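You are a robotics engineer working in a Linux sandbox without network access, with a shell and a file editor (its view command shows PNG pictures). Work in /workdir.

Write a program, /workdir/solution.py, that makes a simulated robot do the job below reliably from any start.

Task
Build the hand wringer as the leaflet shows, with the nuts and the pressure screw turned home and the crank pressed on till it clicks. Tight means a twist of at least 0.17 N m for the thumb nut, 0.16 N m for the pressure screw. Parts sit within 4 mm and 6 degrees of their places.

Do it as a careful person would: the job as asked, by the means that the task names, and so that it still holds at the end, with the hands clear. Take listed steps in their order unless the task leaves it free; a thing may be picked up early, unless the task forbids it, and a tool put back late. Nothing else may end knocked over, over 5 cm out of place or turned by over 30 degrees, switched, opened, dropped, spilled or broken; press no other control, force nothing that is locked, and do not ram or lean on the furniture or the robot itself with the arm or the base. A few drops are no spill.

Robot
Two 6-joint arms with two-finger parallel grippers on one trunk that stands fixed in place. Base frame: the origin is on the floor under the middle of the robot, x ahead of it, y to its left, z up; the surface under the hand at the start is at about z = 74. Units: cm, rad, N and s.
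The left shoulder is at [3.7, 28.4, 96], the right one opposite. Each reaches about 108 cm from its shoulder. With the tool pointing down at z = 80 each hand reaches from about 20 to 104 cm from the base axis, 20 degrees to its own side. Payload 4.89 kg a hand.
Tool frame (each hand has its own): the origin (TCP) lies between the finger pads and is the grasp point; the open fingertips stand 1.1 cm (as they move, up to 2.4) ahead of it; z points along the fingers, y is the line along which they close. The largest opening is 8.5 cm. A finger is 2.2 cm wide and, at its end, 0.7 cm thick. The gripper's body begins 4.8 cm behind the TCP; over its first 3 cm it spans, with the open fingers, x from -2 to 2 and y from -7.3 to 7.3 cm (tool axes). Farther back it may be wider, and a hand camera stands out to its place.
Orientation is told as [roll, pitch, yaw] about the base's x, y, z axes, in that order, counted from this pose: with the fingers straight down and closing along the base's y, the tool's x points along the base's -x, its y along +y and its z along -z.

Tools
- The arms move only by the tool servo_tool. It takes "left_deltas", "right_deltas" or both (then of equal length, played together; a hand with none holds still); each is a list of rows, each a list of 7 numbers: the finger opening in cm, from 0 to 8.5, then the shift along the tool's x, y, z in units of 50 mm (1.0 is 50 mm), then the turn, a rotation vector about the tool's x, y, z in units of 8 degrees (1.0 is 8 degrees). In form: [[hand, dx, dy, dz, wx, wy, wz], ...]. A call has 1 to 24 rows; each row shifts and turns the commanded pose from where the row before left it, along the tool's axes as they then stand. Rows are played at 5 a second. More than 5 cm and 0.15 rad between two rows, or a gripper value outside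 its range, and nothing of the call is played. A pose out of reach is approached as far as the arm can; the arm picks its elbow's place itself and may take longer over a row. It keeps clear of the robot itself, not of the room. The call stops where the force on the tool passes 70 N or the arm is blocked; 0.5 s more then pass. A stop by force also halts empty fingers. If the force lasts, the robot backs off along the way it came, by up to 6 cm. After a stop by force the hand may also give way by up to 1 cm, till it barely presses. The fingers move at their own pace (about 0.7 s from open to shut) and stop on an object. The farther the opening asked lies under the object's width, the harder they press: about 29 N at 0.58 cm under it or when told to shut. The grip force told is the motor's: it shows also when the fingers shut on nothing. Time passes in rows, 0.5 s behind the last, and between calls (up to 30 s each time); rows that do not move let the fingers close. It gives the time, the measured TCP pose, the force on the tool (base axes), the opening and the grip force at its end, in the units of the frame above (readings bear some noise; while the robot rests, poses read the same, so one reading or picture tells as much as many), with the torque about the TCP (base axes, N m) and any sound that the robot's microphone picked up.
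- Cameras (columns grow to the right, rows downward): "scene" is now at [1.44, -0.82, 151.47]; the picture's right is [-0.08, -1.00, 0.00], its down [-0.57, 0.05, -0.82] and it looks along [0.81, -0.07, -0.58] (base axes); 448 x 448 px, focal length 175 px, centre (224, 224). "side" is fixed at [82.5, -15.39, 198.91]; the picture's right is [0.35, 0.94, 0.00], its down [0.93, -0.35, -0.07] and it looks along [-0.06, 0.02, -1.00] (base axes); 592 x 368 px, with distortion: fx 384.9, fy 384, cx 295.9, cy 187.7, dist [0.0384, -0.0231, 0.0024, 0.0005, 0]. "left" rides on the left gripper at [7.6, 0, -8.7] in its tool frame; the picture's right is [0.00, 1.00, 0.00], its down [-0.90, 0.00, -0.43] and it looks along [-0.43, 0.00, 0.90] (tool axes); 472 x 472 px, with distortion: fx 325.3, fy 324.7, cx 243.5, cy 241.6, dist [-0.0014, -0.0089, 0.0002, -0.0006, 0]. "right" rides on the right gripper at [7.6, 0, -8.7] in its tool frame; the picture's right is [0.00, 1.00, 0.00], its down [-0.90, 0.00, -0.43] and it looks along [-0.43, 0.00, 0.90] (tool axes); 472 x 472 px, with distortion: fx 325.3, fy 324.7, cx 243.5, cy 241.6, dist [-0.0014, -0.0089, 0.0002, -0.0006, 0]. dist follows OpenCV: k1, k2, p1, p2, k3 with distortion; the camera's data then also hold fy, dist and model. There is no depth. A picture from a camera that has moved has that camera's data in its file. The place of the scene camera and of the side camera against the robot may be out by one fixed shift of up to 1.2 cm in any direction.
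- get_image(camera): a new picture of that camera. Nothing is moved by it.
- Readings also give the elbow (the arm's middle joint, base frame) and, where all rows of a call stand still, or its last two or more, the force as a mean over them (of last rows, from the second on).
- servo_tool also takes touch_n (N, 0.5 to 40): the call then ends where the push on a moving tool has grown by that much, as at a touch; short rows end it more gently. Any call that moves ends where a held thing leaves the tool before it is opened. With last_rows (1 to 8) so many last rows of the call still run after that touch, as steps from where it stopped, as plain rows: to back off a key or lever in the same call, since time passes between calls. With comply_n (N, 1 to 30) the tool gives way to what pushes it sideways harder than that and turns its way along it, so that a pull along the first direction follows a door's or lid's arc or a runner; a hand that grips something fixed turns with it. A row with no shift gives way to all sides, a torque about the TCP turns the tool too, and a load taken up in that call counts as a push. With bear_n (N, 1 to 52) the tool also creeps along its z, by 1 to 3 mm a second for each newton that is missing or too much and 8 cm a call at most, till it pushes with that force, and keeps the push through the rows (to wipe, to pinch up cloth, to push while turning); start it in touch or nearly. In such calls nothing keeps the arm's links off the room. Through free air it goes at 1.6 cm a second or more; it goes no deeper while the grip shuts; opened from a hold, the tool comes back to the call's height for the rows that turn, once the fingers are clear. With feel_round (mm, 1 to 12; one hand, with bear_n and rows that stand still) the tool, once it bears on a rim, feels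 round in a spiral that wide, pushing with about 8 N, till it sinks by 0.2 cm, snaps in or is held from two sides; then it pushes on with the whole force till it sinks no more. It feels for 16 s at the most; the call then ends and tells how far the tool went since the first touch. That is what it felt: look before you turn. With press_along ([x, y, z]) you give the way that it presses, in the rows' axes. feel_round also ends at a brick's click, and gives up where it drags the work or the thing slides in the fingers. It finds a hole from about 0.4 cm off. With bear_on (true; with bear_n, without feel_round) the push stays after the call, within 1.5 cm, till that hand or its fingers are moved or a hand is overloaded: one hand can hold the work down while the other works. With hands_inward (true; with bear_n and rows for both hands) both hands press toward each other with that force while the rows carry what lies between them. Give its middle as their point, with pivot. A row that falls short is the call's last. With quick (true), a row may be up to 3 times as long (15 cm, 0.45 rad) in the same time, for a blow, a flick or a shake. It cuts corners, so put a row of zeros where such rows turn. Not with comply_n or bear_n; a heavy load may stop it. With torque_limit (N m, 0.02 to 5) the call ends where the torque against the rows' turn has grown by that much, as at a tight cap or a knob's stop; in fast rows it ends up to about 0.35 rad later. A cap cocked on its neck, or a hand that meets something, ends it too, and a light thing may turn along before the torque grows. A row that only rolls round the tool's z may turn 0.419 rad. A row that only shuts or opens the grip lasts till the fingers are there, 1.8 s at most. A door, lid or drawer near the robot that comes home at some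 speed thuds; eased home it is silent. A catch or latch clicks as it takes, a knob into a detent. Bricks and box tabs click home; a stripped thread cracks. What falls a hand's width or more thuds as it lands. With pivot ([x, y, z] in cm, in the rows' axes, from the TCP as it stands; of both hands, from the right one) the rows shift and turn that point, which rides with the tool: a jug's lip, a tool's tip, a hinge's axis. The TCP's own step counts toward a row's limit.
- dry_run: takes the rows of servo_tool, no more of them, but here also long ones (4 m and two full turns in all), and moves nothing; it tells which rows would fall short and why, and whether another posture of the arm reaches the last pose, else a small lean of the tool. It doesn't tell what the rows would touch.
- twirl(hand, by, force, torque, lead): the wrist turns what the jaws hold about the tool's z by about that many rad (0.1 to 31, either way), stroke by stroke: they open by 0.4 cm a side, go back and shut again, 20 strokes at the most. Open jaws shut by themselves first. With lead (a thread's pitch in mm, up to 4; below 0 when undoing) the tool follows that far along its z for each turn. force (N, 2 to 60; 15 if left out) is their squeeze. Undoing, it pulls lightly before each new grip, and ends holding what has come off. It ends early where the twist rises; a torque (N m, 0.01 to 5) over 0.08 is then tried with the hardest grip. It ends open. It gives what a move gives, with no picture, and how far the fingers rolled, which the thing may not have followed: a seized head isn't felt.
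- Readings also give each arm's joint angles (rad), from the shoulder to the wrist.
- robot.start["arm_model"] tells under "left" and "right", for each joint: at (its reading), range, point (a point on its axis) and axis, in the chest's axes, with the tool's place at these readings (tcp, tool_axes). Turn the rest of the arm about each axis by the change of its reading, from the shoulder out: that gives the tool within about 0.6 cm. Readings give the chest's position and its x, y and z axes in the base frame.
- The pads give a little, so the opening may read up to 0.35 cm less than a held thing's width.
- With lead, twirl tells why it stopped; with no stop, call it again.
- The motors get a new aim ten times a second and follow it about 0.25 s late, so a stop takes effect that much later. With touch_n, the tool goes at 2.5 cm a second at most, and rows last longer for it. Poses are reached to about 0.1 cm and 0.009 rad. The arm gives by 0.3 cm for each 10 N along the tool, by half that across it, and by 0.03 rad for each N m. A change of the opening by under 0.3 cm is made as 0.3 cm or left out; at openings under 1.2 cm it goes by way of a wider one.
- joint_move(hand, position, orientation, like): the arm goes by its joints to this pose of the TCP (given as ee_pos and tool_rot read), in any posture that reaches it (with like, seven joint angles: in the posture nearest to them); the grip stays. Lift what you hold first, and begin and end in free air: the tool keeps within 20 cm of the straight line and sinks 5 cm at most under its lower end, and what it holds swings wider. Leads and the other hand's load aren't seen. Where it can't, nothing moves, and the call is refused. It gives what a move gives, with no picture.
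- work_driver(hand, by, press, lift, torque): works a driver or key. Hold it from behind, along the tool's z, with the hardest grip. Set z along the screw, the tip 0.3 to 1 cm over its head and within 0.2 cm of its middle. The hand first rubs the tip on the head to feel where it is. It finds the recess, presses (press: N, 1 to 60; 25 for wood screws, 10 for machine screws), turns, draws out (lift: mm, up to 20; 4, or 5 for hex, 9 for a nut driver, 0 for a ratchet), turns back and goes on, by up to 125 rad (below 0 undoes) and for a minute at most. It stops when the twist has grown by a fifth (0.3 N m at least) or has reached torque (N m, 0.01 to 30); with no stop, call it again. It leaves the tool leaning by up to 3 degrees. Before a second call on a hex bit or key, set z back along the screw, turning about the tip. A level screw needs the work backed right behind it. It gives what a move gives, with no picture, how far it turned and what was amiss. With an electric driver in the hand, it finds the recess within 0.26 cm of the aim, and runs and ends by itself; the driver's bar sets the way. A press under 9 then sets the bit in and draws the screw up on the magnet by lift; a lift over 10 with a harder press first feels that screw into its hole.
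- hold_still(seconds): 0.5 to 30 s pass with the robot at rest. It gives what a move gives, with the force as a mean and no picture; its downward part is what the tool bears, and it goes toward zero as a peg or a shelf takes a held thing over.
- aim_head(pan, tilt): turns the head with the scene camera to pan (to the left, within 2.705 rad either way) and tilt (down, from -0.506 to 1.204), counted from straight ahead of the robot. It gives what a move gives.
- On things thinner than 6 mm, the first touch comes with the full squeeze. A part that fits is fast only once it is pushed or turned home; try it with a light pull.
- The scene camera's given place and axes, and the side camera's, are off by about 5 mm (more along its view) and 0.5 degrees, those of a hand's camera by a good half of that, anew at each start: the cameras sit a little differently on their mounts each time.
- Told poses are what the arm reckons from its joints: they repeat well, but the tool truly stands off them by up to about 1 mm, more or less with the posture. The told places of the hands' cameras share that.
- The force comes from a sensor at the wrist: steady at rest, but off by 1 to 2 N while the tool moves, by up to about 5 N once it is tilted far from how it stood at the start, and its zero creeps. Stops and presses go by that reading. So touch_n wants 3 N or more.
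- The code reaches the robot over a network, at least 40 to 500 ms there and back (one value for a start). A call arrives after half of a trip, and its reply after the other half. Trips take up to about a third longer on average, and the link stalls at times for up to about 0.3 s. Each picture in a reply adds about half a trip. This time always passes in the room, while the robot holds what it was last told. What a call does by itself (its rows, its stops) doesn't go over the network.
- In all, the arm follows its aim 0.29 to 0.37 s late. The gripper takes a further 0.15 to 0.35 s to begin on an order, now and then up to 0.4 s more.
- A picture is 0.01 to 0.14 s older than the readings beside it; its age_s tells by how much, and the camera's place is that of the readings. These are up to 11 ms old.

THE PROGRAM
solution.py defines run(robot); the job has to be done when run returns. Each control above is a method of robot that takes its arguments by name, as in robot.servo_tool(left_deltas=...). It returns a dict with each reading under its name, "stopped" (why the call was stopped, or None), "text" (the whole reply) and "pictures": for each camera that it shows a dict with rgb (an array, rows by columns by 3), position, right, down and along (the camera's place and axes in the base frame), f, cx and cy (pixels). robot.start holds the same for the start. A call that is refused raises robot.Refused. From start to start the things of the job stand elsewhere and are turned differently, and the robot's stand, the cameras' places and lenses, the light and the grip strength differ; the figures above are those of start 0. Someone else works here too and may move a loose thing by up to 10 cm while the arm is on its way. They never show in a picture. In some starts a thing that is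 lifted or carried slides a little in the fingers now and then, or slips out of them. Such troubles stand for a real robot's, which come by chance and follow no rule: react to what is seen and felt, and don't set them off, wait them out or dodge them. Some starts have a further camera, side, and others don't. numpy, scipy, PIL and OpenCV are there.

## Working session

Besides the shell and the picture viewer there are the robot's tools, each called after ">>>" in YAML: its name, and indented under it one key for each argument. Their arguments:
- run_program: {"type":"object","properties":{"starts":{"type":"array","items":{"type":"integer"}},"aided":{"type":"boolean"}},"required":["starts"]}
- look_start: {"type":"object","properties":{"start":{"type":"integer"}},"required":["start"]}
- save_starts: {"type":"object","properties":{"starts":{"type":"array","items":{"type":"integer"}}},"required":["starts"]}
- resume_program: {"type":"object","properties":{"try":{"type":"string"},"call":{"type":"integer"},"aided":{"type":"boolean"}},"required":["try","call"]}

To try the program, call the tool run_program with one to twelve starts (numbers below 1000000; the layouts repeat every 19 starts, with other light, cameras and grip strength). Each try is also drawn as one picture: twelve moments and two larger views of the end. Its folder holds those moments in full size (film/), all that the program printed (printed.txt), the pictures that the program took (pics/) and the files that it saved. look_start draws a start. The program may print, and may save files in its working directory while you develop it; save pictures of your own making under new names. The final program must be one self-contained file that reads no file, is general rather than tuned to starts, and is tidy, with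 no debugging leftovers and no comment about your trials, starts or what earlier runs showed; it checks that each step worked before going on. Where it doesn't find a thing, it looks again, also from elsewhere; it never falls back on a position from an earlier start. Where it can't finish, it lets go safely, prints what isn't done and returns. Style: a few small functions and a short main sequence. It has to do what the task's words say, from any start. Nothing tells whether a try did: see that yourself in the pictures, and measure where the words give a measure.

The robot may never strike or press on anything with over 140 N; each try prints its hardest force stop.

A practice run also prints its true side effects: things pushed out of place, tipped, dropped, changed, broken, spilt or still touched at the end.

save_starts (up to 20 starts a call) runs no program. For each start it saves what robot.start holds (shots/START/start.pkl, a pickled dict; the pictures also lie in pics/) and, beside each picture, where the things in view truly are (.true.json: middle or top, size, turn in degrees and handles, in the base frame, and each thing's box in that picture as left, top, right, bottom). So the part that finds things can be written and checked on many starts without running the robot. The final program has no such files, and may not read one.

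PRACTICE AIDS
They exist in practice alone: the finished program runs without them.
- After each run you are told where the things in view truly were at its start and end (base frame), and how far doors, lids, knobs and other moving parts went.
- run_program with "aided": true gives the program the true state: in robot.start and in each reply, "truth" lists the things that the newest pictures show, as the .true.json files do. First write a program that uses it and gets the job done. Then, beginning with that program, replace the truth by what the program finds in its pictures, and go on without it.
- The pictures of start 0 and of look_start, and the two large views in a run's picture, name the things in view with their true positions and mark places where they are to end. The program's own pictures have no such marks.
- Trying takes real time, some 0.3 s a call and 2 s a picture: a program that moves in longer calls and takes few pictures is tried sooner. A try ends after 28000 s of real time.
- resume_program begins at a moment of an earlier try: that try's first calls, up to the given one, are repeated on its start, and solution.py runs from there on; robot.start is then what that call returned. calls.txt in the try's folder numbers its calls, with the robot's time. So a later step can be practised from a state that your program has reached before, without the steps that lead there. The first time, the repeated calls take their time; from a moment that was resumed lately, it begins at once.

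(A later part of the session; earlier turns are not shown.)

```bash
cd /workdir && ls && wc -l src/*.py
```

```text
dev
pics
runs
shots
solution.py
src
start0
  175 src/a_geometry.py
  194 src/b_parts.py
  177 src/c_vision.py
  276 src/d_arms.py
  259 src/e_search.py
  283 src/f_handling.py
   98 src/g_frame.py
  255 src/h_steps.py
   56 src/i_main.py
 1773 total
```

```bash
cd /workdir && cat src/a_geometry.py src/b_parts.py
```

```text
import contextlib
import functools
import itertools

import cv2
import numpy as np
from scipy.spatial import ConvexHull
from scipy.spatial.transform import Rotation

X, Y, Z = np.eye(3)
PI = np.pi


# ---------------------------------------------------------------- poses (4 x 4 matrices, cm and rad)

def pose(place=(0, 0, 0), turn=(0, 0, 0)):
    """The pose with this place and this rotation vector."""
    T = np.eye(4)
    T[:3, :3] = cv2.Rodrigues(np.array(turn, float))[0]
    T[:3, 3] = place
    return T


def shift(x=0.0, y=0.0, z=0.0):
    return pose((x, y, z))


def spin(axis, angle):
    return pose(turn=angle * axis)


def inv(T):
    out = np.eye(4)
    out[:3, :3] = T[:3, :3].T
    out[:3, 3] = -T[:3, :3].T @ T[:3, 3]
    return out


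def apply(T, points):
    return np.asarray(points, float) @ T[:3, :3].T + T[:3, 3]


def turn_of(T):
    return Rotation.from_matrix(T[:3, :3]).as_rotvec()


def yaw_of(T):
    return np.arctan2(T[1, 0], T[0, 0])


def wrap(angle, period=2 * PI):
    return (angle + period / 2) % period - period / 2


def unit(v):
    return v / np.maximum(np.linalg.norm(v, axis=-1, keepdims=True), 1e-12)


def gap(A, B):
    """The distance and the angle between two poses."""
    return np.linalg.norm(A[:3, 3] - B[:3, 3]), np.linalg.norm(turn_of(inv(A) @ B))


# ---------------------------------------------------------------- shapes

def box(xs, ys, zs):
    return np.array(list(itertools.product(xs, ys, zs)), float)


def prism(axis, span, outline):
    """An outline in the two other axes, drawn out along an axis (0, 1 or 2)."""
    return np.array([np.insert(np.array(p, float), axis, s) for s in span for p in outline])


def lathe(axis, profile, centre=(0, 0), sides=24):
    """A round piece about an axis from (radius, height) pairs."""
    a = np.arange(sides) * 2 * PI / sides
    circle = np.c_[np.cos(a), np.sin(a)]
    return np.vstack([prism(axis, [h], r * circle + centre) for r, h in profile])


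def mirrored(pieces, *axes):
    for axis in axes:
        pieces = pieces + [p * (1 - 2 * np.eye(3)[axis]) for p in pieces]
    return pieces


class Shape:
    """A rigid thing: convex pieces, flat rings drawn on them (holes, rims) and points along all edges."""

    def __init__(self, pieces, rings=(), step=0.25):
        self.corners = np.vstack(list(pieces) + list(rings))
        self.low, self.high = self.corners.min(0), self.corners.max(0)
        self.centre = (self.low + self.high) / 2
        self.radius = np.linalg.norm(self.corners - self.centre, axis=1).max()
        self.planes, edges, first = [], [], 0
        for piece in pieces:
            hull = ConvexHull(piece)
            self.planes.append(np.unique(hull.equations.round(5), axis=0))
            for f, g in ((f, g) for f, near in enumerate(hull.neighbors) for g in near if f < g):
                n, m = hull.equations[[f, g], :3]
                if n @ m < 0.9995:
                    edges.append((*(np.intersect1d(*hull.simplices[[f, g]]) + first), n, m, n @ m < 0.9, False))
            first += len(piece)
        for ring in rings:
            n = unit(np.cross(ring[1] - ring[0], ring[2] - ring[0]))
            edges += [(first + k, first + (k + 1) % len(ring), n, -n, True, True) for k in range(len(ring))]
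            first += len(ring)
        self.all_planes, self.firsts = np.vstack(self.planes), np.cumsum([0, *map(len, self.planes[:-1])])
        self.sample_edges(*map(np.array, zip(*edges)), step)
        inner = np.random.default_rng(0).uniform(self.low, self.high, (1000, 3))
        self.inner = inner[self.depth(inner) > 0.05][:60]
        probes = np.vstack([self.corners, self.points, self.inner[:20]])
        self.probes = probes[np.unique(np.round(probes / 0.5), axis=0, return_index=True)[1]]

    def sample_edges(self, i, j, n, m, sharp, drawn, step):
        run = self.corners[j] - self.corners[i]
        length = np.linalg.norm(run, axis=1)
        count = np.ceil(length / step).astype(int)
        e = np.repeat(np.arange(len(i)), count)
        t = np.concatenate([(np.arange(c) + 0.5) / c for c in count])
        points, along = self.corners[i[e]] + t[:, None] * run[e], unit(run)[e]
        side = np.cross(along, n[e])
        angles = np.arange(16) * PI / 8 + 0.1
        filled = sum(self.depth(points + 0.02 * (np.cos(a) * n[e] + np.sin(a) * side)) > 0 for a in angles)
        own = np.arccos(np.clip(np.sum(n[e] * m[e], 1), -1, 1)) < 0.46
        keep = drawn[e] | ((filled < 15) & ((filled != 8) | own))
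        e = e[keep]
        self.points, self.along, self.faces = points[keep], along[keep], np.array([n[e], m[e]])
        self.sharp, self.drawn, self.length = sharp[e], drawn[e], (length / count)[e]
        self.ends, self.t = (i[e], j[e]), t[keep]  # dev

    def resting(self, turn):
        """The pose of the shape, turned by a rotation vector, lying on the plane z = 0 with its middle over the origin."""
        T = pose(turn=turn)
        return shift(*-apply(T, self.centre)[:2], -apply(T, self.corners)[:, 2].min()) @ T

    def depth(self, points):
        """How far points lie inside (below zero: about how far outside)."""
        outside = self.all_planes[:, :3] @ points.T + self.all_planes[:, 3:]
        return -np.maximum.reduceat(outside, self.firsts).min(0)

    def distance(self, points, within):
        """About how far the nearest of the points is from the shape, if that is less than `within`."""
        near = np.all((points > self.low - within) & (points < self.high + within), axis=1)
        return min(within, -self.depth(points[near]).max()) if near.any() else within

    def hides(self, eye, points, slack=0.04):
        """Which points are hidden from the eye by this shape (all in its own axes)."""
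        rays = points - eye
        reach = np.linalg.norm(rays, axis=1)
        rays = rays / reach[:, None]
        hidden = np.zeros(len(points), bool)
        near = np.flatnonzero(np.linalg.norm(np.cross(rays, self.centre - eye), axis=1) < self.radius)
        for p in self.planes if len(near) else ():
            slope = rays[near] @ p[:, :3].T
            t = -(p[:, :3] @ eye + p[:, 3] + slack) / np.where(np.abs(slope) < 1e-9, 1e-9, slope)
            enter, leave = np.where(slope < 0, t, 0).max(1), np.where(slope >= 0, t, 1e9).min(1)
            hidden[near] |= enter < np.minimum(leave, reach[near])
        return hidden

    def facing(self, eye):
        """The edge points that would show from the eye if nothing stood in the way."""
        a, b = np.sum(self.faces * (eye - self.points), axis=2) > 0
        return np.flatnonzero((a != b) | (self.sharp & a))


def clearance(these, those, within=3.0):
    """The least distance between two lists of (shape, pose), if that is less than `within`."""
    for (a, A), (b, B) in itertools.product(these, those):
        between = inv(B) @ A
        if np.linalg.norm(apply(between, a.centre) - b.centre) < a.radius + b.radius + within:
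            within = b.distance(apply(between, a.probes), within)
            within = a.distance(apply(inv(between), b.probes), within)
    return within


# ---------------------------------------------------------------- the shapes of the parts and of the hand
# A part's axes are the frame's once it is fitted: x toward the crank, y to the back, z up.

def ring(axis, radius, height, centre=(0, 0)):
    return lathe(axis, [(radius, height)], centre)


def frame_shape():
    post = np.vstack([box((10.2, 12.2), (1.55, 3.35), (1.45, 18.78)), box((10.4, 12.0), (1.75, 3.15), (19.18,))])
    stud = lathe(2, [(0.29, 19.18), (0.29, 21.8)], (11.2, 2.45), 12)
    bracket = prism(0, (10.6, 11.8), [(3.35, 8.25), (8.3, 8.25), (8.3, 7.47), (3.35, 4.2)])
    gusset = prism(0, (10.6, 11.8), [(3.35, 1.45), (6.57, 1.45), (3.35, 6.9)])
    pin = lathe(2, [(0.33, 8.25), (0.33, 9.46)], (11.2, 6.2), 12)
    sill = box((10.2, 12.2), (-1.55, 1.55), (1.45, 6.9))
    side_rib = prism(0, (-6.05, 6.05), [(2.9, 1.45), (3.29, 1.45), (3.29, 2.07)])
    end_rib = prism(1, (-1.78, 1.78), [(8.6, 1.45), (9.24, 1.45), (9.24, 2.07)])
    base = [box((-13.5, 13.5), (-7, 7), (0.42, 1.45)), box((-8, 8), (-2, 2), (0, 0.42))]
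    return Shape(base + mirrored([post, stud, bracket, gusset, pin], 0, 1)
                 + mirrored([sill, end_rib], 0) + mirrored([side_rib], 1))


def bearing_shape(height, groove_over, groove_under):
    low, high = 0.6 * groove_under, height - 0.6 * groove_over
    cheek = [(1.5, 0), (1.5, height), (0.63 + 0.3 * groove_over, height), (0.63, high + 0.17 * groove_over),
             (0.63, low - 0.2 * groove_under), (0.63 + 0.3 * groove_under, 0)]
    return Shape([box((-1.46, 1.46), (-0.63, 0.63), (low, high))] + mirrored([prism(0, (-1.46, 1.46), cheek)], 1)
                 + mirrored([box((1.05, 1.46), (1.5, 2.1), (0, height))], 0, 1), step=0.15)


def pan_shape():
    def rim(a, b, r, z):
        turns = [(k * PI / 2 + t, k) for k in range(4) for t in np.linspace(0, PI / 2, 5)]
        return np.array([((a - r) * (1, -1, -1, 1)[k] + r * np.cos(t), (b - r) * (1, 1, -1, -1)[k] + r * np.sin(t), z)
                         for t, k in turns])
    return Shape([np.vstack([rim(8.5, 2.8, 0.55, 1.8), rim(8.38, 2.69, 0.55, 0)])], [rim(8.22, 2.52, 0.35, 1.8)])


def roller_shape(crank_end):
    return Shape([lathe(0, [(1.75, -8), (1.9, -7.85), (1.9, 7.85), (1.75, 8)]), lathe(0, [(0.83, -9.6), (0.83, 9.6)]),
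                  lathe(0, [(0.55, -13.1), (0.55, crank_end)])])


def leaflet_shape():
    card = prism(0, (-21.1, 21.1), [(-9.4, 0), (-7.4, 0), (6.0, 27.5)])
    return Shape([card, box((-21.1, 21.1), (-9.3, 9.6), (0, 0.1))], step=0.5)


def cradle_shape():
    return Shape([box((-7, 7), (-6.3, 6.3), (0, 0.8))] + mirrored([box((5, 6.6), (-6.3, 6.3), (0, 2.6))], 0), step=0.5)


def spring_shape():
    back = [(0, 2.6), (2.2, 2.6), (5.0, 2.27), (7.46, 1.68), (9.6, 1.0), (13.13, 1.0)]
    leaf = [prism(1, (-1.3, 1.3), [a, b, (b[0], b[1] - 0.48), (a[0], a[1] - 0.48)]) for a, b in zip(back, back[1:])]
    hook = prism(1, (-1.3, 1.3), [(13.13, 1.0), (13.38, 0.7), (13.38, 0), (13.15, 0), (13.1, 0.52)])
    return Shape(mirrored(leaf + [hook], 0) + [lathe(2, [(0.3, 2.6), (0.3, 3.2)], sides=12)])


def bridge_shape():
    arm = prism(1, (-1.4, 1.4), [(0, 0), (0, 1.85), (9.8, 1.2), (9.8, 0)])
    return Shape(mirrored([box((9.8, 12.6), (-3.6, 3.6), (0, 1.2)), arm], 0) + [lathe(2, [(1.8, 0), (1.8, 2.0)])],
                 mirrored([ring(2, 0.44, 1.2, (11.2, 2.45))], 0, 1) + [ring(2, 0.69, 2.0)])


def board_shape():
    return Shape([box((-12.4, 12.4), (-2.2, 2.2), (0, 1.1))], mirrored([ring(2, 0.57, 1.1, (11.2, 0))], 0))


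def nut_shape():
    return Shape([lathe(2, [(1.22, 0.4), (1.22, 1.5)]), lathe(2, [(0.97, 0), (0.97, 0.4)])], [ring(2, 0.3, 1.5)], 0.15)


def screw_shape():
    bar = np.vstack([box((-x, x), (-y, y), (5.21 - z, 5.21 + z))
                     for x, y, z in ((2.5, 0.16, 0.5), (2.26, 0.4, 0.5), (2.26, 0.16, 0.74))])
    return Shape([bar, lathe(2, [(0.88, 4.02), (0.88, 5.78)]),
                  lathe(2, [(0.28, 0), (0.43, 0.25), (0.43, 4.02)], sides=16)], step=0.15)


def crank_shape():
    handle = lathe(0, [(0.85, 0.5), (1.09, 1.45), (1.09, 4.65), (0.64, 5.5)], (0, -6))
    return Shape([lathe(0, [(1.05, -1.7), (1.05, 0.5)]), box((-0.5, 0.5), (-0.6, 0.6), (-6, 0)),
                  lathe(0, [(0.89, -0.5), (0.89, 0.5)], (0, -6)), handle], [ring(0, 0.77, -1.7)], 0.15)


def knuckle(opening):
    """The y and z of a finger's knuckle in the tool's axes."""
    out = opening / 2 - 0.57
    return 1.32 + out, np.sqrt(5.749 ** 2 - out ** 2) - 7.75


def fingertip(opening):
    """How far the fingertips stand ahead of the TCP."""
    return knuckle(opening)[1] + 4.45


@functools.lru_cache(maxsize=None)
def hand_shape(opening, camera=True):
    y, z = knuckle(opening)
    pad = box((-1.1, 1.1), (opening / 2, opening / 2 + 0.8), (z + 0.7, z + 4.45))
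    finger = prism(0, (-1.35, 1.35), [(y - 0.6, z - 0.5), (y - 0.55, z + 0.7), (y, z + 3.2), (y + 0.55, z + 3.0),
                                      (y + 2.4, z - 0.3), (y + 2.3, z - 1.2)])
    links = prism(0, (-1.95, 1.95), [(0.7, -7.8), (y - 0.6, z + 0.2), (y, z + 0.6), (y + 0.6, z + 0.2),
                                     (y + 2.4, z - 0.6), (6.8, -6.4), (6.8, -9.2), (3, -9.2)])
    body = [box((-3, 3), (-3.9, 3.9), (-9, -6.4)), lathe(2, [(5.7, -14.5), (5.7, -8.2)], sides=12),
            lathe(2, [(4.3, -20), (4.3, -14.5)], sides=8)]
    return Shape(mirrored([pad, finger, links], 1) + body + camera * [box((3, 9.6), (-2.2, 2.2), (-12.5, -7.7))],
                 step=0.5)


def pads_shape(opening):
    """Just those edges of the two pads that the hand's camera sees sharply."""
    y, z = opening / 2, knuckle(opening)[1] + 0.7
    pads = Shape(mirrored([box((-1.1, 1.1), (y + 0.15, y + 0.66), (z, z + 3.41)),
                           box((-1.1, 1.1), (y, y + 0.15), (z, z + 3.76))], 1), step=0.1)
    side, ahead = np.abs(pads.points[:, 1]) - y, pads.points[:, 2] - z
    strip = (side > 0.14) & (pads.points[:, 0] > 1.09) & (ahead < 3.42)
    far_edge = (side < 0.01) & (pads.points[:, 0] < -1.09) & (ahead > 0.1) & (ahead < 3.1)
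    tip = (side < 0.01) & (np.abs(pads.points[:, 0]) < 0.55) & (ahead > 3.7)
    pads.length = pads.length * (strip | far_edge | tip)
    return pads


UPRIGHT, ON_SIDE, ON_END, OVERTURNED = 0 * X, PI / 2 * X, PI / 2 * Y, PI * X


class Kind:
    """A kind of thing.

    `colour` is how it looks on a table top of the colour WOOD. `rests` are the ways it may lie; it is laid out in
    one of the first `usual` of them, raised by `lift`. `pinches` are the ways to hold it, the best first, each as a
    point, the line along which the pads close, and the width there. `alike` are the turns after which it fits its
    seat as before.
    """

    def __init__(self, name, shape, count, colour, pinches=(), alike=(), rests=(UPRIGHT,), usual=1, lift=0.0):
        self.name, self.shape, self.count, self.colour = name, shape, count, colour
        self.pinches, self.alike, self.rests = pinches, alike, [shape.resting(turn) for turn in rests]
        self.usual_rests = [shift(z=lift) @ rest for rest in self.rests[:usual]]


def turns(axis, count):
    return [spin(axis, 2 * PI * k / count) for k in range(count)]


def pinches(points, axis, width):
    return [(np.array(point, float), axis, width) for point in points]


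def along(xs, z, width):
    return pinches([(x, 0, z) for x in xs], Y, width)


def all_round(z, width):
    return [(z * Z, turn[:3, 0], width) for turn in turns(Z, 12)[:6]]


def bearing(name, colour, height, grooves, grip_at):
    return Kind(name, bearing_shape(height, *grooves), 2, colour,
                pinches([(0, 0, grip_at)], X, 2.92) + pinches([(0, 0, height / 2)], Y, 4.2), HALF_TURNS,
                (UPRIGHT, ON_SIDE, ON_END, OVERTURNED))


WOOD, BASE_TOP = (225, 170, 110), 1.45
HALF_TURNS, ANY_TURN, ROLLS = turns(Z, 2), turns(Z, 12), [spin(X, 0.2 * k) for k in range(-3, 4)]
ANY_WAY = UPRIGHT, ON_SIDE, OVERTURNED
FRAME = Kind("frame", frame_shape(), 1, (74, 97, 75), pinches(box((-11.2, 11.2), (-6.4, 6.4), (7.5,)), X, 1.2))
LEAFLET = Kind("leaflet", leaflet_shape(), 1, (196, 177, 151))
STAND = Kind("screw stand", Shape([lathe(2, [(2.4, 0), (2.4, 2.38)])], [ring(2, 0.61, 2.38)]), 1, (193, 142, 91))
CRADLE = Kind("roller cradle", cradle_shape(), 1, WOOD)
PAN = Kind("drip pan", pan_shape(), 1, (231, 214, 191), along((0, -2, 2, -6, 6), 1.65, 5.55), HALF_TURNS, ANY_WAY)
BRONZE = bearing("bronze bearing", (185, 134, 48), 1.8, (True, False), 1.2)
MIDDLE = bearing("middle bearing", (219, 173, 118), 3.8, (True, True), 2.8)
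TOP = bearing("top bearing", (90, 80, 72), 2.2, (False, True), 1.8)
DRIVE_ROLLER = Kind("drive roller", roller_shape(15.6), 1, (171, 161, 150), along((0.3, -0.7, 1.3), -0.3, 3.8), ROLLS,
                    lift=0.77)
TOP_ROLLER = Kind("top roller", roller_shape(13.1), 1, (245, 224, 190), along((0, -1, 1), -0.3, 3.8),
                  [a @ b for a in HALF_TURNS for b in ROLLS], lift=0.77)
SPRING = Kind("leaf spring", spring_shape(), 1, (74, 68, 67), along((0,), 2.0, 2.6), HALF_TURNS, ANY_WAY)
CUP = Kind("thrust cup", Shape([lathe(2, [(1.19, 0), (1.19, 1.38)])], step=0.15), 1, (198, 150, 60),
           all_round(1.05, 2.38), ANY_TURN, ANY_WAY)
BRIDGE = Kind("bridge", bridge_shape(), 1, (102, 130, 102), along((0,), 1.1, 3.6), HALF_TURNS, ANY_WAY)
NUT = Kind("thumb nut", nut_shape(), 4, (209, 191, 175), all_round(1.1, 2.44), ANY_TURN, ANY_WAY)
SCREW = Kind("pressure screw", screw_shape(), 1, (82, 72, 64),
             pinches([(0, 0, 2.6)], X, 0.9) + pinches([(0, 0, 5.4)], Y, 1.76) + pinches([(0, 0, 2.0)], X, 0.9)
             + pinches([(-2.1, 0, 5.21), (2.1, 0, 5.21)], Z, 1.48), ANY_TURN, (ON_SIDE, UPRIGHT), 2)
BOARD = Kind("feed board", board_shape(), 2, (252, 212, 156), along((0, -3, 3, -9, 9), 0.95, 4.4), HALF_TURNS)
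CRANK = Kind("crank", crank_shape(), 1, (164, 146, 100), pinches([(0, 0, -3.3), (0, 0, -2.6)], X, 1.0),
             [spin(X, 0.2 * k) for k in range(-8, 9)], (ON_SIDE, -ON_SIDE), 2)
CRANK_HANDLE = np.array([3.6, 0, -6]), Y, 2.18
BRASS = BRONZE, CUP
PARTS = [PAN, BRONZE, DRIVE_ROLLER, MIDDLE, TOP_ROLLER, TOP, SPRING, CUP, BRIDGE, NUT, SCREW, BOARD, CRANK]
```

```bash
cd /workdir && cat src/c_vision.py src/d_arms.py
```

```text
# ---------------------------------------------------------------- pictures and edge fitting

def camera_pose(picture):
    T = shift(*picture["position"])
    T[:3, :3] = Rotation.from_matrix(np.array([picture[k] for k in ("right", "down", "along")]).T).as_matrix()
    return T


class View:
    """A picture, the pose of its camera, and the shapes of the hand that took it."""

    def __init__(self, picture, camera, blockers=()):
        self.rgb = picture["rgb"].astype(np.float32)
        smooth = cv2.GaussianBlur(self.rgb, (0, 0), 0.6)
        self.slopes = [cv2.Scharr(smooth, -1, *d) / 32 for d in ((1, 0), (0, 1))]
        self.focal = np.array([picture["f"], picture.get("fy", picture["f"])])
        self.middle = np.array([picture["cx"], picture["cy"]])
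        self.dist = np.array(picture.get("dist", np.zeros(5)), float)
        self.pose, self.blockers = camera, list(blockers)

    def project(self, points):
        k1, k2, p1, p2, k3 = self.dist
        points = apply(inv(self.pose), points)
        depth = np.maximum(points[..., 2], 1e-3)
        x, y = np.clip(points[..., 0] / depth, -2, 2), np.clip(points[..., 1] / depth, -2, 2)
        r = x * x + y * y
        u = x * k + 2 * p1 * x * y + p2 * (r + 2 * x * x)
        v = y * k + 2 * p2 * x * y + p1 * (r + 2 * y * y)
        return np.stack([u, v], -1) * self.focal + self.middle

    def holds(self, uv, border=4):
        return np.all((uv > border) & (uv < np.array(self.rgb.shape[1::-1]) - 1 - border), axis=-1)

    def clear(self, points, others=()):
        """Which points are in the picture and hidden neither by the hand nor by the others."""
        free = self.holds(self.project(points))
        for things, slack in ((self.blockers, -0.05), (others, 0.04)):
            for shape, T in things:
                back = inv(T)
                free[free] = ~shape.hides(apply(back, self.pose[:3, 3]), apply(back, points[free]), slack)
        return free

    def edges(self, shape, T, others=()):
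        """The indices of the shape's edge points that show in this picture."""
        front = shape.facing(apply(inv(T), self.pose[:3, 3]))
        return front[self.clear(apply(T, shape.points[front]), [(shape, T), *others])]

    def profiles(self, uv, normals, steps):
        """At steps along each normal: the colour slope across the edge, and how clear an edge that is (0 to 1)."""
        places = (uv[:, None] + steps[:, None] * normals[:, None]).astype(np.float32)
        gx, gy = (cv2.remap(g, places, None, cv2.INTER_CUBIC) for g in self.slopes)
        nx, ny = normals[:, 0, None, None], normals[:, 1, None, None]
        across = np.linalg.norm(gx * nx + gy * ny, axis=2)
        clearness = np.clip(across - np.linalg.norm(gy * nx - gx * ny, axis=2) - 1.2, 0, None)
        return across, clearness / (clearness + 6)


class Outline:
    """The edges of a shape as one picture should show them."""

    def __init__(self, view, shape, T, seen):
        self.view, self.points = view, apply(T, shape.points[seen])
        self.uv = view.project(self.points)
        run = (view.project(self.points + 0.01 * shape.along[seen] @ T[:3, :3].T) - self.uv) / 0.01
        self.normals, self.lengthwise = unit(run[:, ::-1] * (1, -1)), np.abs(shape.along[seen, 0]) > 0.8
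        self.weights = np.minimum(np.linalg.norm(run, axis=1) * shape.length[seen], 6) / 6

    def levers(self, axes):
        """How far each edge moves in the picture per shift and turn of the shape in these axes."""
        moves = [(self.view.project(self.points + 0.01 * a) - self.uv) / 0.01 for a in axes[:3, :3].T]
        slide = np.stack([np.sum(m * self.normals, 1) for m in moves], 1)
        return np.hstack([slide, np.cross(apply(inv(axes), self.points), slide)])

    def ridges(self, reach):
        """Steps along the normals, the clearness of the edges that peak there, and their exact offsets."""
        steps = np.arange(-reach - 0.5, reach + 0.6, 0.5)
        across, clearness = self.view.profiles(self.uv, self.normals, steps)
        left, mid, right = across[:, :-2], across[:, 1:-1], across[:, 2:]
        fine = np.clip(0.25 * (right - left) / np.maximum(2 * mid - left - right, 1e-6), -0.25, 0.25)
        return clearness[:, 1:-1] * ((mid >= left) & (mid > right)), steps[1:-1] + fine

    def nearest(self, reach):
        """For each point the offset of the likeliest true edge, and that edge's clearness."""
        clearness, offsets = self.ridges(reach)
        best = np.arange(len(offsets)), np.argmax(clearness * np.exp(-0.5 * (offsets / reach) ** 2), axis=1)
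        return offsets[best], clearness[best]


SAMPLES = np.random.default_rng(0).normal(size=(3000, 6))


def rough_steps(outlines, axes, spread, count):
    """The few shifts and turns within the spread that lay the outlines best onto edges."""
    levers = np.vstack([o.levers(axes) for o in outlines])
    weights = np.concatenate([o.weights for o in outlines])
    swing = np.sqrt(np.average(np.square(levers) @ np.square(spread), weights=weights))
    reach = int(np.clip(3 * swing, 4, 40))
    ridges = np.vstack([o.ridges(reach)[0] for o in outlines]).astype(np.float32)
    some = slice(None, None, 1 + len(weights) // 400)
    levers, weights, ridges = levers[some], weights[some] / weights[some].sum(), ridges[some]

    def merits(steps, blur):
        soft = cv2.GaussianBlur(cv2.dilate(ridges, np.ones((1, 1 + 2 * int(blur)))), (0, 1), blur, sigmaY=0.01)
        at = np.clip(np.round(2 * (steps @ levers.T + reach)).astype(int), 0, soft.shape[1] - 1)
        return soft[np.arange(len(soft)), at] @ weights * np.exp(-0.01 * np.sum(np.square(steps / spread), 1))

    steps = 1.2 * SAMPLES * spread
    steps = steps[np.argsort(-merits(steps, max(2.0, 0.4 * swing)))[:4 * count]]
    for scale in 0.3, 0.15, 0.07:
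        tries = steps[:, None] + scale * SAMPLES[:150] * spread
        found = merits(tries.reshape(-1, 6), max(1.5, scale * swing)).reshape(len(steps), -1)
        steps = tries[np.arange(len(steps)), found.argmax(1)]
    chosen = []
    for step in steps[np.argsort(-found.max(1))]:
        if all(np.sqrt(np.square(levers @ (step - other)) @ weights) > 1.2 for other in chosen):
            chosen.append(step)
    return chosen[:count]


class Fit:
    """Moves a shape till its edges lie on those in the pictures.

    `sights` are (view, shape) pairs, `T` is where the shape should be, and `spread` tells how far it may be
    from there, as a shift and a turn in `axes`. Gives `pose`, `evidence` (edge length), `score` (0 to 1) and
    `end_score`, which leaves out the edges that would fit just as well with the thing shifted along its length.
    """

    def __init__(self, sights, T, axes, spread, others=(), tries=3):
        self.start, self.axes, self.spread, self.others = T, axes, np.maximum(spread, 1e-5), others
        self.pose, self.score, self.end_score, self.evidence, self.step = T, 0.0, 0.0, 0.0, np.zeros(6)
        self.sights = self.in_sight(sights, T)
        if not self.sights:
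            return
        steps = rough_steps(self.outlines(self.step), axes, self.spread, tries)
        self.step = max((self.refine(step, (2.5, 2, 1.5)) for step in steps), key=self.merit)
        self.sights = self.in_sight(sights, self.moved(self.step))
        if self.sights:
            self.step = self.refine(self.step, (2, 1.5, 1.5))
            self.pose = self.moved(self.step)
            outlines = self.outlines(self.step)
            (self.score, self.evidence), self.end_score = agreement(outlines), agreement(outlines, 0)[0]

    def in_sight(self, sights, T):
        seen = [(view, shape, view.edges(shape, T, self.others)) for view, shape in sights]
        return [(view, shape, edges) for view, shape, edges in seen if np.count_nonzero(shape.length[edges]) >= 12]

    def moved(self, step):
        return self.axes @ pose(step[:3], step[3:]) @ inv(self.axes) @ self.start

    def outlines(self, step):
        return [Outline(view, shape, self.moved(step), seen) for view, shape, seen in self.sights]

    def merit(self, step):
        return agreement(self.outlines(step))[0] * np.exp(-0.01 * np.sum(np.square(step / self.spread)))

    def refine(self, step, reaches):
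        for reach in reaches:
            matrix, pull = np.diag(self.spread ** -2), -step / self.spread ** 2
            for outline in self.outlines(step):
                offsets, clearness = outline.nearest(reach)
                weights = 3 * outline.weights * clearness / (1 + (offsets / (0.4 * reach)) ** 2) ** 2
                levers = outline.levers(self.axes)
                matrix, pull = matrix + levers.T * weights @ levers, pull + levers.T @ (weights * offsets)
            step = step + np.linalg.solve(matrix, pull)
        return step


def agreement(outlines, lengthwise=1):
    """The share of the outlines that lies on clear edges, and their length. Edges along the shape's x may be left out."""
    hits = length = 0.0
    for outline in outlines:
        weights, (offsets, clearness) = outline.weights * np.where(outline.lengthwise, lengthwise, 1), outline.nearest(1.5)
        hits, length = hits + weights @ (clearness * np.exp(-0.5 * (offsets / 0.7) ** 2)), length + weights.sum()
    return hits / max(length, 1e-6), length


# ---------------------------------------------------------------- the arms

DOWN = spin(Y, PI)
FULL_STRETCH, FULL_ROLL = 80.3, 2.95


class Trouble(Exception):
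    """A step didn't go as it should. `thing` is the one whose place is in doubt, if any."""

    def __init__(self, what, thing=None):
        super().__init__(what)
        self.thing = thing


def raised(T, height):
    return shift(z=height) @ T


def pointing_down(T):
    return T @ pose(turn=Rotation.align_vectors([-T[2, :3]], [Z])[0].as_rotvec())


def between(A, B, share):
    T = A @ pose(turn=share * turn_of(inv(A) @ B))
    T[:3, 3] += share * (B[:3, 3] - A[:3, 3])
    return T


def line(A, B, step=3.5, swing=0.13):
    """The poses on the straight way from A to B, without A."""
    length, angle = gap(A, B)
    count = int(max(1, np.ceil(length / step), np.ceil(angle / swing)))
    return [between(A, B, k / count) for k in range(1, count + 1)]


class Posture:
    """How an arm stands when its tool is at a pose: `stretch` (shoulder to wrist), `roll` and `joints`."""

    def __init__(self, side, T):
        self.base, wrist = np.array([6.0, 42.0 * side, 96.0]), apply(T, -24.2 * Z)
        out = wrist - self.base
        self.radius = np.hypot(*out[:2])
        self.pan = np.arctan2(out[1], out[0]) + side * np.arcsin(min(1.0, 13.4 / self.radius))
        across = np.array([-np.sin(self.pan), np.cos(self.pan), 0])
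        axis = unit(np.cross(T[:3, 2], across))
        inner = wrist - 10 * axis
        outer = inner + 13.4 * side * across
        self.stretch = np.linalg.norm(outer - self.base)
        self.roll = np.arctan2(T[:3, 1] @ axis, -T[:3, 0] @ axis)
        bend = np.arccos(np.clip((39.2 ** 2 + self.stretch ** 2 - 42.5 ** 2) / (78.4 * self.stretch), -1, 1))
        forearm = apply(spin(across, bend), unit(self.base - outer))
        self.joints = np.array([wrist, (wrist + inner) / 2, inner, (inner + outer) / 2, outer,
                                *(outer + k * forearm for k in (8, 16, 24))])
        self.sound = (self.stretch < FULL_STRETCH and self.radius > 28 and abs(self.roll) < FULL_ROLL
                      and abs(T[:3, 2] @ across) < 0.9)


def strain(hand, T):
    """How awkward a pose is for the arm."""
    posture = Posture(hand.side, T)
    if not posture.sound:
        return np.inf
    return max(0, posture.stretch - 74) / 6 + max(0, abs(posture.roll) - 1.7) + 0.05 * abs(posture.roll)


class Hand:
    """One arm with its gripper and camera. `aim` is the pose last commanded, `hold` that of the held thing in it."""

    def __init__(self, bench, name):
        self.bench, self.robot, self.name, self.side = bench, bench.robot, name, 1 if name == "left" else -1
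        self.aim, self.opening, self.held, self.hold, self.gripped = self.pose, 8.5, None, None, 0.0
        self.told_mount = inv(self.pose) @ camera_pose(self.robot.start["pictures"][name])
        self.mount, self.gain = self.told_mount, 1.0

    def reading(self, what):
        return np.array(self.bench.reply[f"{self.name}_{what}"])

    @property
    def pose(self):
        T = shift(*self.reading("ee_pos"))
        T[:3, :3] = Rotation.from_euler("xyz", self.reading("tool_rot")).as_matrix()
        return T @ DOWN

    @property
    def width(self):
        return round(float(self.reading("opening")), 1)

    def rows(self, poses):
        moves = [inv(A) @ B for A, B in zip([self.aim, *poses], poses)]
        self.aim = poses[-1]
        return [[float(v) for v in (self.opening, *move[:3, 3] / 5, *np.degrees(turn_of(move)) / 8)] for move in moves]

    def play(self, poses, opening=None, **options):
        """Sends the tool through the poses. Gives the reason if it was stopped on the way."""
        self.opening = self.opening if opening is None else float(np.clip(opening, 0, 8.5))
        return self.bench.play({self: poses}, **options)

    def check_load(self):
        if self.held:
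            thing = self.held
            thing.pose = self.pose @ self.hold
            if self.reading("opening") < self.gripped - 0.45:
                self.held = None
                raise Trouble(f"the {thing.kind.name} slipped out of the fingers", thing)

    def move(self, goal, step=3.5, **options):
        return self.play(line(self.aim, goal, step), **options)

    def grip(self, opening):
        """Sets the fingers and gives the opening that they reach."""
        self.play([self.aim] * 3, opening)
        return float(self.reading("opening"))

    def look(self):
        """Lets the arm settle and takes a picture. The view also carries the hand and its pose."""
        self.bench.reply = self.robot.hold_still(seconds=0.5)
        self.aim = self.pose
        self.check_load()
        picture = self.robot.get_image(camera=self.name)["pictures"][self.name]
        tool = camera_pose(picture) @ inv(self.told_mount)
        view = View(picture, tool @ self.mount, [(hand_shape(self.width, False), tool)])
        view.hand, view.tool, view.opening = self, tool, float(self.reading("opening"))
        log_view(self, view)  # dev
        return view

    def calibrate(self):
        """Finds how the camera truly sits on the hand, from the finger pads at three openings."""
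        sights = []
        for opening in 2.5, 5.5, 8.5:
            self.grip(opening)
            view = self.look()
            view.pose, view.blockers = self.mount, []
            sights.append((view, pads_shape(view.opening)))
        fit = Fit(sights, np.eye(4), self.mount, [0.25, 0.25, 0.4, 0.005, 0.005, 0.005], tries=5)
        note("calibrate", self.name, fit.step.round(4), round(fit.score, 2))  # dev
        if fit.score > 0.55:
            self.mount = inv(fit.pose) @ self.mount
        return fit.score > 0.55

    def room(self, T, opening, obstacles, within=3.0):
        """The clearance of the arm, the hand and its load at a pose; below zero where the arm can't go."""
        posture = Posture(self.side, T)
        if not posture.sound:
            return -9.0
        body = [(hand_shape(round(opening, 1)), T)] + ([(self.held.shape, T @ self.hold)] if self.held else [])
        for shape, place in obstacles:
            within = shape.distance(apply(inv(place), posture.joints), within + 6) - 6
        lowest = min(posture.joints[:, 2].min() - 6, *(apply(P, shape.corners)[:, 2].min() for shape, P in body))
        return min(clearance(body, obstacles, within), 4 * (lowest - self.bench.table))

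    def can_pass(self, poses, opening, obstacles, need):
        return all(self.room(T, opening, obstacles, need + 0.1) > need for T in poses)

    def within_reach(self, T):
        """The pose, drawn toward the shoulder as far as the arm needs."""
        for _ in range(40):
            posture = Posture(self.side, T)
            if posture.stretch < FULL_STRETCH - 0.5:
                break
            T = shift(*unit((posture.base - T[:3, 3]) * (1, 1, 0))) @ T
        return T

    def sweep(self, A, B, step):
        """Like a line, but slow downward, and the wrist rolls the way round that its joint allows."""
        first, last = Posture(self.side, A).roll, Posture(self.side, B).roll
        level_a, level_b = A @ spin(Z, -first), B @ spin(Z, -last)
        length, angle = gap(level_a, level_b)
        count = int(np.ceil(max(1, length / step, (A[2, 3] - B[2, 3]) / 1.6, (angle + abs(last - first)) / 0.135)))
        levels = [between(level_a, level_b, k / count) for k in range(1, count + 1)]
        return [T @ spin(Z, first + k / count * (last - first)) for k, T in enumerate(levels, 1)]

    def route(self, goal, opening):
        """A clear way to the goal that stays as low as it can, or None."""
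        obstacles, width = self.bench.obstacles(self.held), self.width if self.held else opening
        ends = [(T, self.room(T, width, obstacles)) for T in (self.aim, goal)]

        def clear(T, margin):
            need = min([margin] + [room - 0.25 + 0.08 * margin * gap(T, end)[0] for end, room in ends])
            return self.room(T, width, obstacles, margin + 0.1) > need

        heights = [0.0, *np.arange(max(self.aim[2, 3], goal[2, 3]), self.bench.table + 50, 4)]
        paces, either = ((2.0, 3.5), (0.5, 1.2)), (False, True)
        for (margin, step), upright, backing, height in itertools.product(paces, either, either, heights):
            first, last = (T @ shift(z=-7 * (backing and room < 3)) for T, room in ends)
            high = [self.within_reach(raised(T, height - T[2, 3])) if height > T[2, 3] else T for T in (first, last)]
            across = [self.within_reach(pointing_down(T)) for T in high if upright]
            stops = [self.aim, first, high[0], *across, high[1], last, goal]
            legs = [self.sweep(A, B, step) for A, B in zip(stops, stops[1:]) if sum(gap(A, B)) > 1e-4]
            if all(clear(T, margin) for leg in legs for T in leg):
                return [T for leg in legs for T in leg + leg[-1:]] or [goal]
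        return None

    def travel(self, goal, opening=None, alone=True):
        """Goes to a pose in free air, round all that is known to stand in the way. The other hand makes room."""
        for other in self.bench.hands:
            if alone and other is not self:
                other.park()
        way = self.route(goal, self.opening if opening is None else opening)
        if way is None:
            raise Trouble(f"the {self.name} hand finds no clear way")
        stopped = self.play(way, opening)
        if stopped or gap(self.pose, goal)[0] > 1.0:
            self.aim = self.pose
            raise Trouble(f"the {self.name} hand was held up on its way ({stopped})")

    def park(self):
        aside = pose((42, 58 * self.side, self.bench.table + 36), 0.3 * self.side * Z) @ DOWN
        if gap(self.aim, aside)[0] > 2:
            self.travel(aside, alone=False)

    def viewpoint(self, eye, target):
        """How far from the wish, and at which pose of the tool, the camera can best look from the eye at the target."""
        along, roll, obstacles = unit(np.subtract(target, eye)), Posture(self.side, self.aim).roll, self.bench.obstacles()
        camera = shift(*eye)
        camera[:3, :3] = Rotation.align_vectors([along], [Z])[0].as_matrix()
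        poses = [self.within_reach(camera @ turn @ inv(self.mount)) for turn in turns(Z, 12)]
        return min(((np.linalg.norm(apply(T, self.mount[:3, 3]) - eye) + strain(self, T)
                     + 0.5 * abs(Posture(self.side, T).roll - roll) + 1e3 * (self.room(T, 8.5, obstacles) < 2), T)
                    for T in poses), key=lambda option: option[0])


class Thing:
    """A thing on the bench. Once it is in the frame, `seat` is its pose in the frame's axes."""

    def __init__(self, kind, T):
        self.kind, self.shape, self.pose, self.seat = kind, kind.shape, T, None


class Bench:
    """The robot's two hands, and what is known of the table and the things on it."""

    def __init__(self, robot):
        self.robot, self.reply, self.table, self.things = robot, robot.start, 74.0, []
        self.frame = self.rim = None
        self.hands = [Hand(self, "left"), Hand(self, "right")]

    def place_of(self, thing):
        return thing.pose if thing.seat is None else self.frame.pose @ thing.seat

    def loose(self, *kinds):
        return [thing for thing in self.things if thing.kind in kinds and thing.seat is None]

    def part_at(self, kind, seat):
        """The part of this kind that has been put on or over the seat, if any."""
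        return next((thing for thing in self.things if thing.kind is kind and thing.seat is not None
                     and np.linalg.norm((thing.seat - seat)[:2, 3]) < 2), None)

    def missing(self, kind):
        return kind.count - sum(thing.kind is kind for thing in self.things)

    def obstacles(self, *but):
        return [(thing.shape, self.place_of(thing)) for thing in self.things if thing not in but]

    def play(self, ways, **options):
        """Sends one hand or both through their poses. Gives the reason if they were stopped on the way."""
        for k in range(0, max(map(len, ways.values())), 24):
            rows = {hand.name + "_deltas": hand.rows(poses[k:k + 24]) for hand, poses in ways.items()}
            self.reply = self.robot.servo_tool(**rows, **options)
            for hand in ways:
                hand.aim = hand.pose if self.reply["stopped"] else hand.aim
                log(hand, len(rows[hand.name + "_deltas"]), options)  # dev
                hand.check_load()
            if self.reply["stopped"]:
                return self.reply["stopped"]
        return None

    def look_from(self, eye, target):
        """A picture from about that place, by the free hand that gets there best."""
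        options = [(*hand.viewpoint(eye, target), hand) for hand in self.hands if not hand.held]
        cost, T, hand = min(options, key=lambda o: o[0] + 0.02 * gap(o[1], o[2].aim)[0] - 2 * (o[2].side * eye[1] > 0))
        if cost > 1e3:
            raise Trouble("no hand can get a look from there")
        hand.travel(T, 8.5)
        return hand.look()
```

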